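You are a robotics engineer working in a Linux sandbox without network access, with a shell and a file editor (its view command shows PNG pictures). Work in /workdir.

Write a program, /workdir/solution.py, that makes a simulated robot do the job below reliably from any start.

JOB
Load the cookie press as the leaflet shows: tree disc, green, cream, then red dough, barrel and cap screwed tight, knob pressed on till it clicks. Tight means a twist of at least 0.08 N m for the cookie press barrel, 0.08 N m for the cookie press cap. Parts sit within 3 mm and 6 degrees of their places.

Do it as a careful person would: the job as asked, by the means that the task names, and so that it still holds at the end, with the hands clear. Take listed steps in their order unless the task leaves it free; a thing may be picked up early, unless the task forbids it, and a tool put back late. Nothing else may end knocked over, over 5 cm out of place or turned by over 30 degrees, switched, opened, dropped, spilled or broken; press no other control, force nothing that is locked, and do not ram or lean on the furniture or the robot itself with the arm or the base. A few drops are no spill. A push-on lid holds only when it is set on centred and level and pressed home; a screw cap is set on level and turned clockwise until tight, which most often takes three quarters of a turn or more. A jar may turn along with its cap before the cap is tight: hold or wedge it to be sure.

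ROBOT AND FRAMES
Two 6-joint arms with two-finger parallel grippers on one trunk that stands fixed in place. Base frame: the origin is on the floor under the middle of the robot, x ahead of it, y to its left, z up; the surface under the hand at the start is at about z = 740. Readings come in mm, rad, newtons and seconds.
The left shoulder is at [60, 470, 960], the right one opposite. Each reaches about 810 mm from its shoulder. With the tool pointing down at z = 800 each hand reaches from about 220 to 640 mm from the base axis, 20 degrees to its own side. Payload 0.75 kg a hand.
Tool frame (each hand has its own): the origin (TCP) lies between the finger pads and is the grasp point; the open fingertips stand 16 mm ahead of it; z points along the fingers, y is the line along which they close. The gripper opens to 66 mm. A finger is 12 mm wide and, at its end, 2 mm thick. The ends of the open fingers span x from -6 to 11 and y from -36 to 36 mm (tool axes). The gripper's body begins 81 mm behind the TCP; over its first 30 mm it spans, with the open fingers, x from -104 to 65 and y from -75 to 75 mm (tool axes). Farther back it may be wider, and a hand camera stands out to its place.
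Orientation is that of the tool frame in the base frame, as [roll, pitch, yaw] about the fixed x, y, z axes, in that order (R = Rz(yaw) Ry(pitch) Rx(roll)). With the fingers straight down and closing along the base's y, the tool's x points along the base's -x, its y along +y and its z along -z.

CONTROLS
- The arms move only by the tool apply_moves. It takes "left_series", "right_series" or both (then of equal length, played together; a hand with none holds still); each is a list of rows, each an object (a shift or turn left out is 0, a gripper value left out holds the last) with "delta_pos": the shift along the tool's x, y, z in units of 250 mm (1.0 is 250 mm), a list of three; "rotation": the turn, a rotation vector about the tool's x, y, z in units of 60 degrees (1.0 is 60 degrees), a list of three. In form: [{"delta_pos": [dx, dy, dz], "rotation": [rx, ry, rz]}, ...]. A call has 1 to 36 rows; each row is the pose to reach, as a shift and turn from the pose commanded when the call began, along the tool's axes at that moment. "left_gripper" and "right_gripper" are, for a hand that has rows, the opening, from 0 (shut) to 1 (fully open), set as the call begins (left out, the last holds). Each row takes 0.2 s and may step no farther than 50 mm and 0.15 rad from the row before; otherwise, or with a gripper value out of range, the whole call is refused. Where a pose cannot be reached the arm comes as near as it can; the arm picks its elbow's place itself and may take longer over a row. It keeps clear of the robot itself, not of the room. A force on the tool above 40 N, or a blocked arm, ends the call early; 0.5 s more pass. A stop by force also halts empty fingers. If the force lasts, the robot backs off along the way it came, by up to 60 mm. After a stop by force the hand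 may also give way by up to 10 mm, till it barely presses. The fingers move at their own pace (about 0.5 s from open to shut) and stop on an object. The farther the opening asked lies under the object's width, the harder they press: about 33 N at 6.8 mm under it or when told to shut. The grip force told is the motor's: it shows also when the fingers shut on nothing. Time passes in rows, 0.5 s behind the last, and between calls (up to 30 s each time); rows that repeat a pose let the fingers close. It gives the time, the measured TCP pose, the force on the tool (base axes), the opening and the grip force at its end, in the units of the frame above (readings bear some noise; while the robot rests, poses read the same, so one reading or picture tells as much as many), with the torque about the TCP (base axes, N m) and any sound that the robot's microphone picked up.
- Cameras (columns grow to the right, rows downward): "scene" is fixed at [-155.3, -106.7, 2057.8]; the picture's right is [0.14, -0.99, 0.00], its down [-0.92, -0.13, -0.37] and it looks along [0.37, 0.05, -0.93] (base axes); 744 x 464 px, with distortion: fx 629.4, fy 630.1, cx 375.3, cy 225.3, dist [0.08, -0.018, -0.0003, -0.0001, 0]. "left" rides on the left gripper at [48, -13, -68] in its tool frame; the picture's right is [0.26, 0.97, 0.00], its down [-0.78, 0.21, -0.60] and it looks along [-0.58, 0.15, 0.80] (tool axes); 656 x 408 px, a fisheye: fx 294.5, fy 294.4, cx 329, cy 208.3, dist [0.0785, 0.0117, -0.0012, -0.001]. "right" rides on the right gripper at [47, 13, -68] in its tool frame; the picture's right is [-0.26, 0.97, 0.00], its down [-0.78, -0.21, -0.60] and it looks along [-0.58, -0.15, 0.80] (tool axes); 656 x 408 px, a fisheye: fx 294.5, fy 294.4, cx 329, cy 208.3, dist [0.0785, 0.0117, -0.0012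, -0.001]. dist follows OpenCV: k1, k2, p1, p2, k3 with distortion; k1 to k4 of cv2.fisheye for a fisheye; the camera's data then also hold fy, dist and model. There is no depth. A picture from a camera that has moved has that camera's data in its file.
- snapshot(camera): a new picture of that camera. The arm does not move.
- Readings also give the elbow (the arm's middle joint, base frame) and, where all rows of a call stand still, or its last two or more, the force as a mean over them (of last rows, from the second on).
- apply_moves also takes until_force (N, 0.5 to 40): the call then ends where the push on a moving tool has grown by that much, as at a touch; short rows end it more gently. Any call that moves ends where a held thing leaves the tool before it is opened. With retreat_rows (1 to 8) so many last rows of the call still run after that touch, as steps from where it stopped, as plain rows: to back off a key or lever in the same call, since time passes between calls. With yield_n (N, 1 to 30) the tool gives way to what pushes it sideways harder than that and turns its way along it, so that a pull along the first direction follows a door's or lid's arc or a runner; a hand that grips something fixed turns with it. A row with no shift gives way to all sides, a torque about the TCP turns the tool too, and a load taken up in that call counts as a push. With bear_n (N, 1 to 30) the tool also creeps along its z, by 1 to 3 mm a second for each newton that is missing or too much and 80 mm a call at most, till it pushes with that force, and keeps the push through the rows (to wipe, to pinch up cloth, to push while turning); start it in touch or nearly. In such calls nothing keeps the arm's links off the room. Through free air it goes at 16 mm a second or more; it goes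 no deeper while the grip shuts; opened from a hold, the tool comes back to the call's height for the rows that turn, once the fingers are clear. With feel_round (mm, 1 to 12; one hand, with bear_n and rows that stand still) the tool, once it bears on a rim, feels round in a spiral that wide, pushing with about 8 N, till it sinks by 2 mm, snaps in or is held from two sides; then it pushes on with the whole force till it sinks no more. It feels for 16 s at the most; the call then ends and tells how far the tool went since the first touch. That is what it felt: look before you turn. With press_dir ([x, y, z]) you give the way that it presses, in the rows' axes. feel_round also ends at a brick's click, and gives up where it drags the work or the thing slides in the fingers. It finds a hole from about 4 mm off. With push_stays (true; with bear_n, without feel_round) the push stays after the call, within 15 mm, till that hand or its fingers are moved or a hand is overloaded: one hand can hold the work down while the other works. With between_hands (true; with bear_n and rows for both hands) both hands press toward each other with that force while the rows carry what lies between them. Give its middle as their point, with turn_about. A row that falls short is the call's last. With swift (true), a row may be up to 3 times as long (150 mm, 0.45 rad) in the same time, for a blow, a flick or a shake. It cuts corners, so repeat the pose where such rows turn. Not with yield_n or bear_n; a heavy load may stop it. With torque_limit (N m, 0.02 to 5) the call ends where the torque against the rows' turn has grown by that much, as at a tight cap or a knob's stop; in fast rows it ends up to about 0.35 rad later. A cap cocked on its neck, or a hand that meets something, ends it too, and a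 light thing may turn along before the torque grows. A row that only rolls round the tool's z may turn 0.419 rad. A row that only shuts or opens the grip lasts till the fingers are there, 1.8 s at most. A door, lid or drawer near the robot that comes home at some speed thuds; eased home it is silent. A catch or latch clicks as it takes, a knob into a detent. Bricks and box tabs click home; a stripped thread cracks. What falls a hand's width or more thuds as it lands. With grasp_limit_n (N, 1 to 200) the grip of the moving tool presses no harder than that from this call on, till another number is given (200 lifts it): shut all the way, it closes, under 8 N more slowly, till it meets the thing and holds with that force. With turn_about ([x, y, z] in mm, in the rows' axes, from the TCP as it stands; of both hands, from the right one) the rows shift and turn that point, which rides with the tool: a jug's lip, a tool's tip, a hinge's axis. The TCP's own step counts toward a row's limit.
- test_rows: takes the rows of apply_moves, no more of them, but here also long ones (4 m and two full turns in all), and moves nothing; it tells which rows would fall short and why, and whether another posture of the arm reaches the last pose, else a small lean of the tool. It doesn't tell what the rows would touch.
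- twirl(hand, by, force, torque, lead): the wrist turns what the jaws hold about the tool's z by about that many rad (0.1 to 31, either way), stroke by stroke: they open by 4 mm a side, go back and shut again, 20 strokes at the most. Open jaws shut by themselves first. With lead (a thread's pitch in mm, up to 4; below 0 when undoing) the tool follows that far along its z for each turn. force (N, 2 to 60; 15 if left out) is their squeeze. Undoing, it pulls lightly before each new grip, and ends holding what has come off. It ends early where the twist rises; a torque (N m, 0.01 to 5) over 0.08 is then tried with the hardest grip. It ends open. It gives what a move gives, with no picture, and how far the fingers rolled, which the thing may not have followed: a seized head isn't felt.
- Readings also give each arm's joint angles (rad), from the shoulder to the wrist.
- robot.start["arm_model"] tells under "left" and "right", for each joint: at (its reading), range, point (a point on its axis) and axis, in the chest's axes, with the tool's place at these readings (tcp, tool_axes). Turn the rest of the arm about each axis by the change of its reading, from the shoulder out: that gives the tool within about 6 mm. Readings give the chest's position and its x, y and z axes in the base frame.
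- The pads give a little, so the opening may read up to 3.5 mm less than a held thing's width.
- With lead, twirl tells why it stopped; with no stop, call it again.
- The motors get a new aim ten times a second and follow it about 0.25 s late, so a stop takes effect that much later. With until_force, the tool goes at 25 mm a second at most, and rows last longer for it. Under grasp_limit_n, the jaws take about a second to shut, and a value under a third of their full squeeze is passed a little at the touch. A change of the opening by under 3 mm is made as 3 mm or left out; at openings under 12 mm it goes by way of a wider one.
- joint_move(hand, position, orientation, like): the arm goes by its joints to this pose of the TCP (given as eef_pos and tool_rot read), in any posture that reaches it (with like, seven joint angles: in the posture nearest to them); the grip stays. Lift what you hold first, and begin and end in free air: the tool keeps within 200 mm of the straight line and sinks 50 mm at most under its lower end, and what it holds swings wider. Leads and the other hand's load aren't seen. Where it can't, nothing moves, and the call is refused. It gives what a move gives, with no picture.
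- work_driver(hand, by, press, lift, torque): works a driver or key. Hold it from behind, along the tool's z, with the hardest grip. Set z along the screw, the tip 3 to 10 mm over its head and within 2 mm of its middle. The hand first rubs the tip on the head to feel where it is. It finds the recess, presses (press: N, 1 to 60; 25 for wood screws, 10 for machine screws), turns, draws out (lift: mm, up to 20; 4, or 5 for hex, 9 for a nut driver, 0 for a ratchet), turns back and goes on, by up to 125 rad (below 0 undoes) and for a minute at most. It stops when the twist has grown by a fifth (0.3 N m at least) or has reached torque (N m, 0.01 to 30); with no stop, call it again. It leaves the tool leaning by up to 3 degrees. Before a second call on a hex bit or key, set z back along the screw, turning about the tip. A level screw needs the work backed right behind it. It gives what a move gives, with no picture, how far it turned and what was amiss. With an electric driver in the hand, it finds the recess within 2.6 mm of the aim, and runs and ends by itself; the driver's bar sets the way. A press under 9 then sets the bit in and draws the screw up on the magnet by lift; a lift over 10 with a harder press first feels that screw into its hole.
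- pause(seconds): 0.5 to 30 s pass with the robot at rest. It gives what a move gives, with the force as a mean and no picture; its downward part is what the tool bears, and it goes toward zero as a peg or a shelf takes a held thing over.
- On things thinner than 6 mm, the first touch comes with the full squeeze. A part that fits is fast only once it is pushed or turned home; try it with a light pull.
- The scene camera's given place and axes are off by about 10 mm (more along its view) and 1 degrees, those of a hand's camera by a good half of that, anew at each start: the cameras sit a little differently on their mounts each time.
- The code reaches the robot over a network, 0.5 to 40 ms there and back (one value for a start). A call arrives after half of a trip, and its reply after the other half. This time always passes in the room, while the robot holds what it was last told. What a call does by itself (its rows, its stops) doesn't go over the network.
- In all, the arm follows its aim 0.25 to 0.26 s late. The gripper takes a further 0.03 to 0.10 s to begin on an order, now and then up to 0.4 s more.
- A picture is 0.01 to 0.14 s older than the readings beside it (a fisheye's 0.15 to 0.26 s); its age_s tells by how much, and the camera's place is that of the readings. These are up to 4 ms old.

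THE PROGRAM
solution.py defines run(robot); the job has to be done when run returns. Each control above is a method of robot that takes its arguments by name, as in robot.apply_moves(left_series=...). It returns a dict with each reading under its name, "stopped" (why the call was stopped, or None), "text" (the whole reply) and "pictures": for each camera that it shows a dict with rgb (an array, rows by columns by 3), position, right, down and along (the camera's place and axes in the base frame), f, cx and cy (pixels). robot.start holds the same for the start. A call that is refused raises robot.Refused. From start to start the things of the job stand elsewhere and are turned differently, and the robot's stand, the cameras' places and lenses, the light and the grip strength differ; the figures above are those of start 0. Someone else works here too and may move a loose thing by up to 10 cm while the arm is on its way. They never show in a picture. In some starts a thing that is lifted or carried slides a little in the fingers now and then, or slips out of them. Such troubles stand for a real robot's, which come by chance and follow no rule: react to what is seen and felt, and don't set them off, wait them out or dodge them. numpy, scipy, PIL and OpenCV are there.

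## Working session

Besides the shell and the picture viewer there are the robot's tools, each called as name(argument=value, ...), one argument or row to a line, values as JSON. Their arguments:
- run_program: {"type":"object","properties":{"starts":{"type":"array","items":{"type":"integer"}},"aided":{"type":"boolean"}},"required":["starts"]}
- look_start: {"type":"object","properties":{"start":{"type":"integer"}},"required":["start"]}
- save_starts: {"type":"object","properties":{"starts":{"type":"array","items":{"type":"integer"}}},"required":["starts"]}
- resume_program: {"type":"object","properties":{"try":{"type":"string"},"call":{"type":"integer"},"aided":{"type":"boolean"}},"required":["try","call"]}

Start 0 reads:
time_s: 0.0
left_eef_pos: [308.1, 173.5, 1060.0]
left_tool_rot: [3.129, -0.009, 3.138]
left_wrist_force: [-0.4, -0.1, -0.2]
left_wrist_torque: [0.01, 0.0, -0.02]
left_width: 65.9
left_grip_force: 0.0
left_joint angles: [0.874, 0.101, 0.0, 1.445, 0.0, 1.611, 0.869]
left_elbow: [117.9, 401.2, 1251.9]
right_eef_pos: [277.7, -77.4, 1065.7]
right_tool_rot: [-3.129, -0.007, -3.138]
right_wrist_force: [-0.9, -0.6, -0.1]
right_wrist_torque: [0.04, 0.01, -0.01]
right_width: 65.9
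right_grip_force: 0.0
right_joint angles: [1.065, 0.333, 0.0, 1.098, 0.002, 1.724, 1.061]
right_elbow: [134.9, -334.9, 1224.0]
chest position: [-0.0, -0.1, 959.9]
chest axes: [[1.0, -0.0002, 0.0], [0.0002, 1.0, 0.0], [0.0, 0.0, 1.0]]
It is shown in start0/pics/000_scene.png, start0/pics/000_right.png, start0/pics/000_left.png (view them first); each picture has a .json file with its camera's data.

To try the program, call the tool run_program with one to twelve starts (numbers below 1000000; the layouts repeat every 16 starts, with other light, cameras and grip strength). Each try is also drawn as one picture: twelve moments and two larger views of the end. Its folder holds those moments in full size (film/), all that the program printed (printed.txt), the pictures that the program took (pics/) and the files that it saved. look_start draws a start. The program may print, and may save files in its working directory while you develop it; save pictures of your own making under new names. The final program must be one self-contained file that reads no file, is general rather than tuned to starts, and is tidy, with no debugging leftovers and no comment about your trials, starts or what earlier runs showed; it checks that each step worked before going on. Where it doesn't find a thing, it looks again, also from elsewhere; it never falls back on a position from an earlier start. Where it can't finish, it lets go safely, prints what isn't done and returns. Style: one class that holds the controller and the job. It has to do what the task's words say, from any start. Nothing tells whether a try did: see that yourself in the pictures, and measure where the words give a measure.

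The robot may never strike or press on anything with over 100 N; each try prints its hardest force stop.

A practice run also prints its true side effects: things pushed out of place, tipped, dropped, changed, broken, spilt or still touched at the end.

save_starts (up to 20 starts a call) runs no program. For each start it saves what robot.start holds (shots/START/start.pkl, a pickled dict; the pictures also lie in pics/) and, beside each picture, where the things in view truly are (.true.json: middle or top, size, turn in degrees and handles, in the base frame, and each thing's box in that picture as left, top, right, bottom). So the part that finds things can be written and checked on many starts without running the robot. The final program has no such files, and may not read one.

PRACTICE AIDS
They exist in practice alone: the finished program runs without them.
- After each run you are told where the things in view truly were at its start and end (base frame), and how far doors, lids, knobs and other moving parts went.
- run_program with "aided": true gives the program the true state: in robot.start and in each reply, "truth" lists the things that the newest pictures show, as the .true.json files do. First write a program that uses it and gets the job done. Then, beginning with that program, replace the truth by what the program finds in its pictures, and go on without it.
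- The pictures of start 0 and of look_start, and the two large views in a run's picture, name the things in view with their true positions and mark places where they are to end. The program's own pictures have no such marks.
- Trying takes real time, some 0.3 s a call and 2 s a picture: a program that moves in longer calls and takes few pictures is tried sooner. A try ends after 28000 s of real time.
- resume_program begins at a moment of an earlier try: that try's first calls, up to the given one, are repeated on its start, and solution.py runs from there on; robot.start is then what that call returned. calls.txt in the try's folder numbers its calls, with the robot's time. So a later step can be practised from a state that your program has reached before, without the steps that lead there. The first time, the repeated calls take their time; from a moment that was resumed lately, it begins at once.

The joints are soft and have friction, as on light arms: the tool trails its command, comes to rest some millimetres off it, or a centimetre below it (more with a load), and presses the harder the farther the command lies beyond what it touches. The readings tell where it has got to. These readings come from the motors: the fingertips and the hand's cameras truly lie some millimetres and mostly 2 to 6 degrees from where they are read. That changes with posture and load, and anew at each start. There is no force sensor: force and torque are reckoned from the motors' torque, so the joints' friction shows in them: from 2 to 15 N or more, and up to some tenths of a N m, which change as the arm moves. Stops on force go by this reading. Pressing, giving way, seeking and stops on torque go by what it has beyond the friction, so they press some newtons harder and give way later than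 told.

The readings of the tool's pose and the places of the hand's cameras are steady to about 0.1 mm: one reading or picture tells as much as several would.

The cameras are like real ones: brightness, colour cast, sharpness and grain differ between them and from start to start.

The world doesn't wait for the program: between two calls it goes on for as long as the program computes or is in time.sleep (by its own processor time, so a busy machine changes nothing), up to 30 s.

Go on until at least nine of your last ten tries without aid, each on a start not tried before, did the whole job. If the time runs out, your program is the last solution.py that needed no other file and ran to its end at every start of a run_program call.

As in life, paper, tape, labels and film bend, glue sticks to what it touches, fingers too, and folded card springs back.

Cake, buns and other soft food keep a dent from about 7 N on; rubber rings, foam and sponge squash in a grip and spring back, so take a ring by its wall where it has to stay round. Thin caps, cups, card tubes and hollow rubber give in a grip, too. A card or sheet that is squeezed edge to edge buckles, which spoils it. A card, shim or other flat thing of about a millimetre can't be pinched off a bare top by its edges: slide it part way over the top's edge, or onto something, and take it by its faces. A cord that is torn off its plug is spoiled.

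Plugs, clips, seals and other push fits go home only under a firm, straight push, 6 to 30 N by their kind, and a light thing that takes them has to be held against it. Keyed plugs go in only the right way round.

```bash
cd /workdir; ls -laR . | head -50; cat start0/pics/*.json; nproc; free -g; python3 -c "import cv2, numpy, scipy; print(cv2.__version__, numpy.__version__, scipy.__version__)"
```

```text
.:
total 16
drwxr-xr-x  4 agent agent 4096 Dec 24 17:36 .
drwxr-xr-x 22 root  root  4096 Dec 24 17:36 ..
drwxr-xr-x  2 agent agent 4096 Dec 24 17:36 pics
drwxr-xr-x  3 agent agent 4096 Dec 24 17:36 start0

./pics:
total 8
drwxr-xr-x 2 agent agent 4096 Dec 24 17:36 .
drwxr-xr-x 4 agent agent 4096 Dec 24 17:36 ..

./start0:
total 12
drwxr-xr-x 3 agent agent 4096 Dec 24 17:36 .
drwxr-xr-x 4 agent agent 4096 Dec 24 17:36 ..
drwxr-xr-x 2 agent agent 4096 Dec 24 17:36 pics

./start0/pics:
total 1292
drwxr-xr-x 2 agent agent   4096 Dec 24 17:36 .
drwxr-xr-x 3 agent agent   4096 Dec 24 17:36 ..
-rw-r--r-- 1 agent agent    269 Jan  1  1970 000_left.json
-rw-r--r-- 1 agent agent 330858 Jan  1  1970 000_left.png
-rw-r--r-- 1 agent agent    273 Jan  1  1970 000_right.json
-rw-r--r-- 1 agent agent 418347 Jan  1  1970 000_right.png
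-rw-r--r-- 1 agent agent    273 Jan  1  1970 000_scene.json
-rw-r--r-- 1 agent agent 548574 Jan  1  1970 000_scene.png
{"position": [261.2, 161.7, 1128.6], "right": [-0.2515, 0.9678, 0.013], "down": [0.7812, 0.195, 0.593], "along": [0.5714, 0.1592, -0.8051], "f": 294.5, "cx": 329.0, "cy": 208.3, "fy": 294.4, "dist": [0.0785, 0.0117, -0.0012, -0.001], "model": "fisheye", "age_s": 0.212}{"position": [231.3, -65.1, 1134.2], "right": [0.2538, 0.9671, -0.0135], "down": [0.7798, -0.1963, 0.5944], "along": [0.5723, -0.1614, -0.8041], "f": 294.5, "cx": 329.0, "cy": 208.3, "fy": 294.4, "dist": [0.0785, 0.0117, -0.0012, -0.001], "model": "fisheye", "age_s": 0.18}{"position": [-155.3, -106.7, 2057.8], "right": [0.144, -0.9896, 0.0], "down": [-0.9178, -0.1335, -0.374], "along": [0.3701, 0.0538, -0.9274], "f": 629.4, "cx": 375.3, "cy": 225.3, "fy": 630.1, "dist": [0.08, -0.018, -0.0003, -0.0001, 0], "model": "radial", "age_s": 0.019}2
               total        used        free      shared  buff/cache   available
Mem:               3           0           3           0           0           3
Swap:              0           0           0
4.12.0 2.3.5 1.16.1
```

View /workdir/start0/pics/000_scene.png

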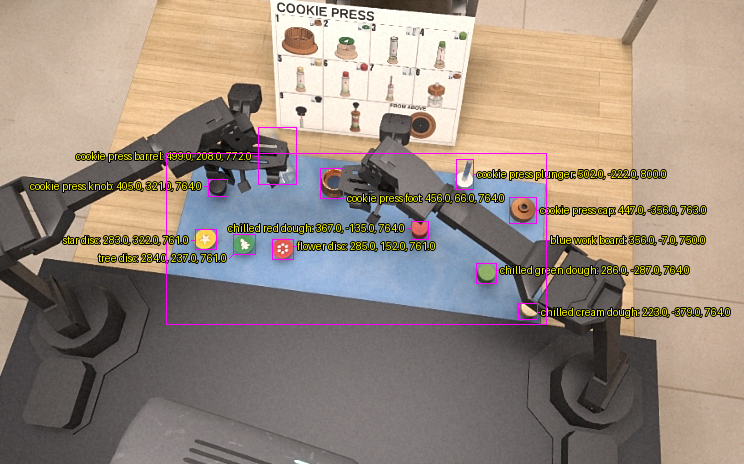

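View /workdir/start0/pics/000_right.png

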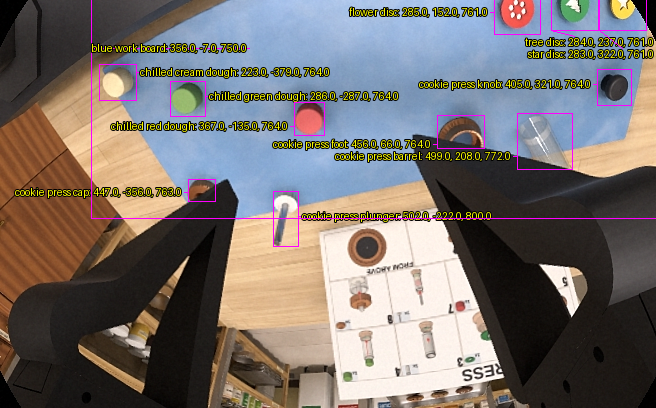

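View /workdir/start0/pics/000_left.png

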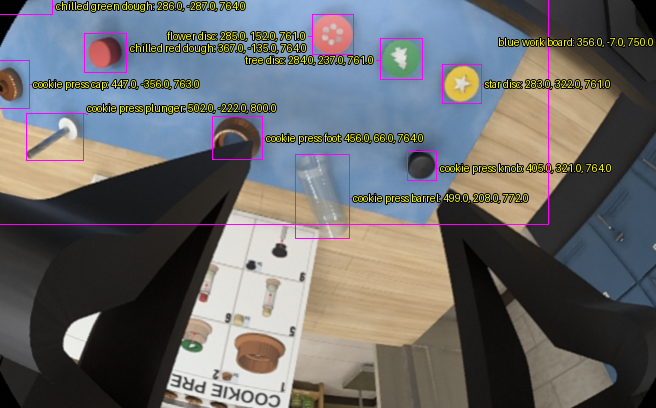

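save_starts(
  starts=[0,1,2,3,4,5,6,7,8,9,10,11,12,13,14,15],
)

```text
shots/0: start.pkl, pics/000_scene.true.json, pics/000_right.true.json, pics/000_left.true.json
shots/1: start.pkl, pics/000_scene.true.json, pics/000_right.true.json, pics/000_left.true.json
shots/2: start.pkl, pics/000_scene.true.json, pics/000_right.true.json, pics/000_left.true.json
shots/3: start.pkl, pics/000_scene.true.json, pics/000_right.true.json, pics/000_left.true.json
shots/4: start.pkl, pics/000_scene.true.json, pics/000_right.true.json, pics/000_left.true.json
shots/5: start.pkl, pics/000_scene.true.json, pics/000_right.true.json, pics/000_left.true.json
shots/6: start.pkl, pics/000_scene.true.json, pics/000_right.true.json, pics/000_left.true.json
shots/7: start.pkl, pics/000_scene.true.json, pics/000_right.true.json, pics/000_left.true.json
shots/8: start.pkl, pics/000_scene.true.json, pics/000_right.true.json, pics/000_left.true.json
shots/9: start.pkl, pics/000_scene.true.json, pics/000_right.true.json, pics/000_left.true.json
shots/10: start.pkl, pics/000_scene.true.json, pics/000_right.true.json, pics/000_left.true.json
shots/11: start.pkl, pics/000_scene.true.json, pics/000_right.true.json, pics/000_left.true.json
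shots/12: start.pkl, pics/000_scene.true.json, pics/000_right.true.json, pics/000_left.true.json
shots/13: start.pkl, pics/000_scene.true.json, pics/000_right.true.json, pics/000_left.true.json
shots/14: start.pkl, pics/000_scene.true.json, pics/000_right.true.json, pics/000_left.true.json
shots/15: start.pkl, pics/000_scene.true.json, pics/000_right.true.json, pics/000_left.true.json
```

```bash
cd /workdir; python3 -c "
from PIL import Image
im=Image.open('start0/pics/000_scene.png').crop((260,0,490,150)); im.resize((230*6,150*6),Image.LANCZOS).save('/tmp/a.png')"
```

```text
(no output)
```

View /tmp/a.png

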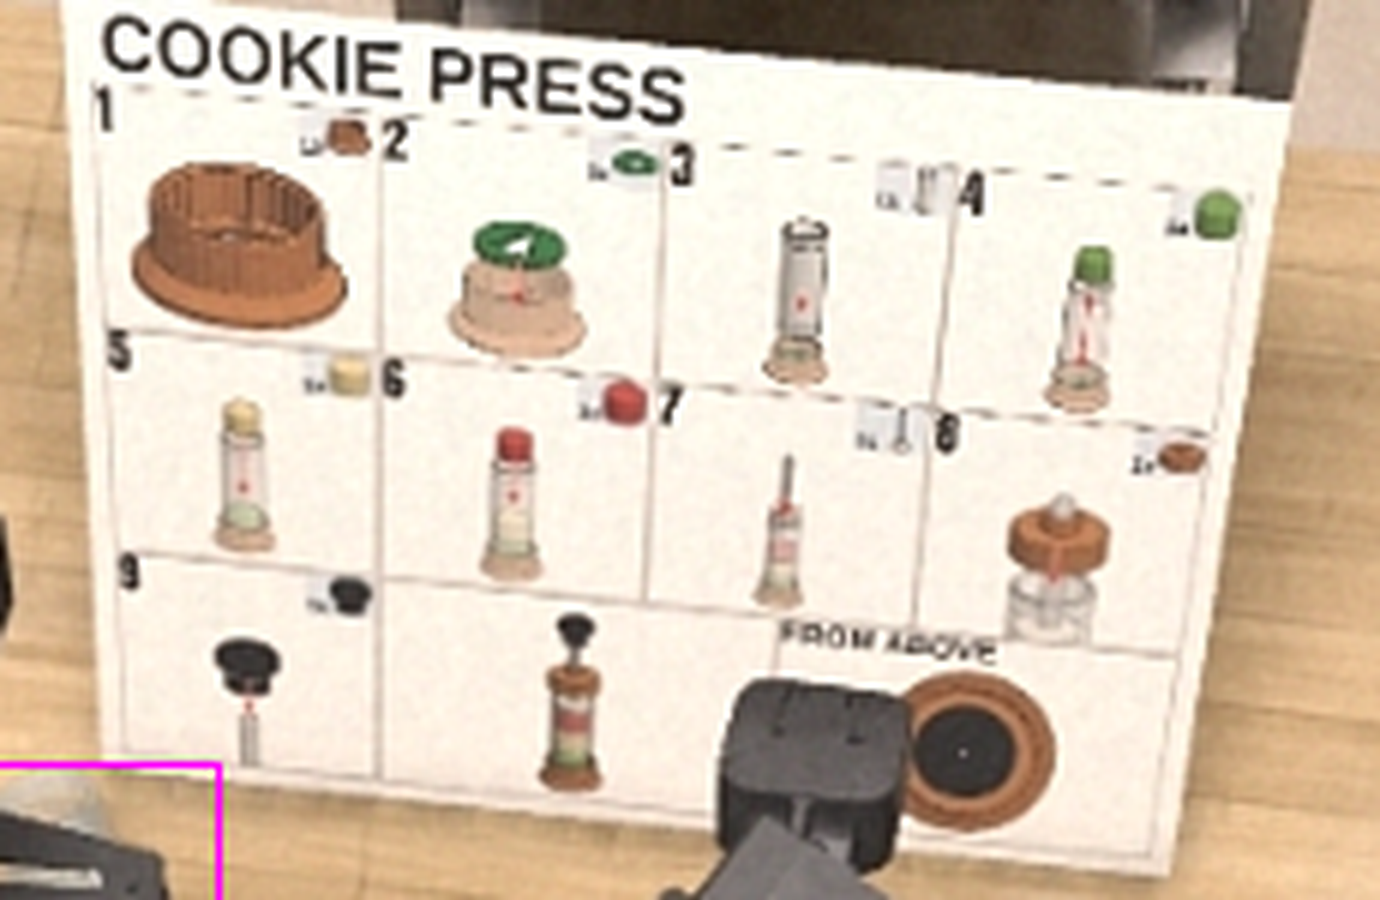

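```bash
cd /workdir; ls shots/0 shots/0/pics; cat shots/0/pics/000_scene.true.json; python3 -c "
import pickle
d=pickle.load(open('shots/0/start.pkl','rb'))
for k,v in d.items():
    if k=='pictures':
        for c,p in v.items(): print(c,{a:(b.shape if hasattr(b,'shape') and b.ndim>1 else b) for a,b in p.items()})
    else: print(k,v)
"
```

```text
shots/0:
pics
start.pkl

shots/0/pics:
000_left.json
000_left.png
000_left.true.json
000_right.json
000_right.png
000_right.true.json
000_scene.json
000_scene.png
000_scene.true.json
{"time_s": 0.0, "things": [{"name": "cookie press foot", "centre": [456.0, 66.0, 764.0], "size": [68.0, 68.0, 28.0], "yaw": 44.0, "tilt": 0, "foot_top_z": [750.0, 778.0], "box": [320, 168, 343, 198]}, {"name": "tree disc", "centre": [284.0, 237.0, 761.0], "size": [46.0, 46.0, 3.0], "yaw": -50.0, "tilt": 0, "foot_top_z": [760.0, 763.0], "box": [233, 234, 255, 254]}, {"name": "chilled green dough", "centre": [286.0, -287.0, 764.0], "size": [37.0, 36.0, 28.0], "yaw": 69.0, "tilt": 0, "foot_top_z": [750.0, 778.0], "box": [476, 263, 496, 283]}, {"name": "chilled cream dough", "centre": [223.0, -379.0, 764.0], "size": [37.0, 36.0, 28.0], "yaw": 76.0, "tilt": 0, "foot_top_z": [750.0, 778.0], "box": [518, 303, 537, 319]}, {"name": "chilled red dough", "centre": [367.0, -135.0, 764.0], "size": [37.0, 36.0, 28.0], "yaw": -33.0, "tilt": 0, "foot_top_z": [750.0, 778.0], "box": [411, 221, 428, 239]}, {"name": "cookie press plunger", "centre": [502.0, -222.0, 800.0], "size": [39.0, 38.0, 100.0], "yaw": -163.0, "tilt": 0, "foot_top_z": [750.0, 850.0], "box": [456, 159, 473, 189]}, {"name": "cookie press barrel", "centre": [499.0, 208.0, 772.0], "size": [46.0, 45.0, 125.0], "yaw": 123.0, "tilt": 90, "foot_top_z": [750.0, 795.0], "box": [258, 127, 296, 184]}, {"name":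 "cookie press cap", "centre": [447.0, -356.0, 763.0], "size": [55.0, 55.0, 26.0], "yaw": 107.0, "tilt": 0, "foot_top_z": [750.0, 776.0], "box": [509, 197, 536, 223]}, {"name": "cookie press knob", "centre": [405.0, 321.0, 764.0], "size": [40.0, 40.0, 29.0], "yaw": -21.0, "tilt": 0, "foot_top_z": [750.0, 779.0], "box": [208, 179, 227, 196]}, {"name": "flower disc", "centre": [285.0, 152.0, 761.0], "size": [46.0, 46.0, 3.0], "yaw": -50.0, "tilt": 0, "foot_top_z": [760.0, 763.0], "box": [272, 239, 293, 259]}, {"name": "blue work board", "centre": [356.0, -7.0, 750.0], "size": [800.0, 330.0, 20.0], "yaw": -90.0, "tilt": 0, "foot_top_z": [740.0, 760.0], "box": [166, 153, 546, 324]}, {"name": "star disc", "centre": [283.0, 322.0, 761.0], "size": [46.0, 46.0, 3.0], "yaw": -50.0, "tilt": 0, "foot_top_z": [760.0, 763.0], "box": [195, 229, 216, 249]}]}stopped None
text time_s: 0.0
left_eef_pos: [308.1, 173.5, 1060.0]
left_tool_rot: [3.129, -0.009, 3.138]
left_wrist_force: [-0.4, -0.1, -0.2]
left_wrist_torque: [0.01, 0.0, -0.02]
left_width: 65.9
left_grip_force: 0.0
left_joint angles: [0.874, 0.101, 0.0, 1.445, 0.0, 1.611, 0.869]
left_elbow: [117.9, 401.2, 1251.9]
right_eef_pos: [277.7, -77.4, 1065.7]
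right_tool_rot: [-3.129, -0.007, -3.138]
right_wrist_force: [-0.9, -0.6, -0.1]
right_wrist_torque: [0.04, 0.01, -0.01]
right_width: 65.9
right_grip_force: 0.0
right_joint angles: [1.065, 0.333, 0.0, 1.098, 0.002, 1.724, 1.061]
right_elbow: [134.9, -334.9, 1224.0]
chest position: [-0.0, -0.1, 959.9]
chest axes: [[1.0, -0.0002, 0.0], [0.0002, 1.0, 0.0], [0.0, 0.0, 1.0]]
time_s 0.0
left_eef_pos [308.1, 173.5, 1060.0]
left_tool_rot [3.129, -0.009, 3.138]
left_wrist_force [-0.4, -0.1, -0.2]
left_wrist_torque [0.01, 0.0, -0.02]
left_width 65.9
left_grip_force 0.0
left_joint angles [0.874, 0.101, 0.0, 1.445, 0.0, 1.611, 0.869]
left_elbow [117.9, 401.2, 1251.9]
right_eef_pos [277.7, -77.4, 1065.7]
right_tool_rot [-3.129, -0.007, -3.138]
right_wrist_force [-0.9, -0.6, -0.1]
right_wrist_torque [0.04, 0.01, -0.01]
right_width 65.9
right_grip_force 0.0
right_joint angles [1.065, 0.333, 0.0, 1.098, 0.002, 1.724, 1.061]
right_elbow [134.9, -334.9, 1224.0]
chest position [-0.0, -0.1, 959.9]
chest axes [[1.0, -0.0002, 0.0], [0.0002, 1.0, 0.0], [0.0, 0.0, 1.0]]
scene {'position': array([-155.3, -106.7, 2057.8]), 'right': array([ 0.144 , -0.9896,  0.    ]), 'down': array([-0.9178, -0.1335, -0.374 ]), 'along': array([ 0.3701,  0.0538, -0.9274]), 'f': 629.4, 'cx': 375.3, 'cy': 225.3, 'fy': 630.1, 'dist': array([ 0.08  , -0.018 , -0.0003, -0.0001,  0.    ]), 'model': 'radial', 'age_s': 0.019, 'rgb': (464, 744, 3)}
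right {'position': array([ 231.3,  -65.1, 1134.2]), 'right': array([ 0.2538,  0.9671, -0.0135]), 'down': array([ 0.7798, -0.1963,  0.5944]), 'along': array([ 0.5723, -0.1614, -0.8041]), 'f': 294.5, 'cx': 329.0, 'cy': 208.3, 'fy': 294.4, 'dist': array([ 0.0785,  0.0117, -0.0012, -0.001 ]), 'model': 'fisheye', 'age_s': 0.18, 'rgb': (408, 656, 3)}
left {'position': array([ 261.2,  161.7, 1128.6]), 'right': array([-0.2515,  0.9678,  0.013 ]), 'down': array([0.7812, 0.195 , 0.593 ]), 'along': array([ 0.5714,  0.1592, -0.8051]), 'f': 294.5, 'cx': 329.0, 'cy': 208.3, 'fy': 294.4, 'dist': array([ 0.0785,  0.0117, -0.0012, -0.001 ]), 'model': 'fisheye', 'age_s': 0.212, 'rgb': (408, 656, 3)}
arm_model {'left': {'at': [0.87424, 0.1014, 0.0, 1.44461, 0.00017, 1.61076, 0.86935], 'range': [[-3.05433, 3.05433], [-1.81514, 1.22173], [0.0, 0.0], [0.03491, 3.10669], [-3.05433, 3.05433], [-1.8326, 2.19911], [-3.05433, 3.05433]], 'point': [[60.0, 470.0, -48.0], [60.0, 470.0, 0.0], [60.0, 470.0, 0.0], [117.5, 401.3, 292.4], [245.8, 247.9, 297.4], [309.9, 171.2, 299.9], [308.9, 172.4, 195.2]], 'axis': [[0.0, 0.0, -1.0], [0.767, 0.6416, 0.0], [0.0, 0.0, 0.0], [0.767, 0.6416, 0.0], [-0.6414, 0.7668, -0.0249], [0.767, 0.6416, -0.0002], [0.0098, -0.0114, 0.9999]], 'slides': [False, False, False, False, False, False, False], 'tcp': [308.0, 173.5, 100.2], 'tool_axes': [[-1.0, 0.0039, 0.0091], [0.004, 0.9999, 0.0113], [-0.009, 0.0114, -0.9999]]}, 'right': {'at': [1.06413, 0.33371, 0.0, 1.09816, 0.00122, 1.72421, 1.06029], 'range': [[-3.05433, 3.05433], [-1.81514, 1.22173], [0.0, 0.0], [0.03491, 3.10669], [-3.05433, 3.05433], [-1.8326, 2.19911], [-3.05433, 3.05433]], 'point': [[60.0, -470.0, -48.1], [60.0, -470.0, 0.0], [60.0, -470.0, 0.0], [135.0, -334.9, 263.9], [231.1, -161.7, 291.6], [279.2, -75.1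, 305.4], [278.3, -76.4, 200.7]], 'axis': [[0.0, 0.0, 1.0], [-0.8744, 0.4853, 0.0], [0.0, 0.0, 0.0], [-0.8744, 0.4853, 0.0], [0.4806, 0.866, 0.1384], [-0.8744, 0.4851, 0.0012], [-0.0081, -0.0122, -0.9999]], 'slides': [False, False, False, False, False, False, False], 'tcp': [277.6, -77.5, 105.7], 'tool_axes': [[-1.0, -0.0031, 0.0074], [-0.0032, 0.9999, -0.0122], [-0.0073, -0.0122, -0.9999]]}}
```

```bash
cd /workdir; python3 -c "
from PIL import Image
for g in range(2):
    W=Image.new('RGB',(744*2,464*4))
    for i in range(8):
        W.paste(Image.open(f'shots/{g*8+i}/pics/000_scene.png'),(744*(i%2),464*(i//2)))
    W.save(f'/tmp/m{g}.png')
"
```

```text
(no output)
```

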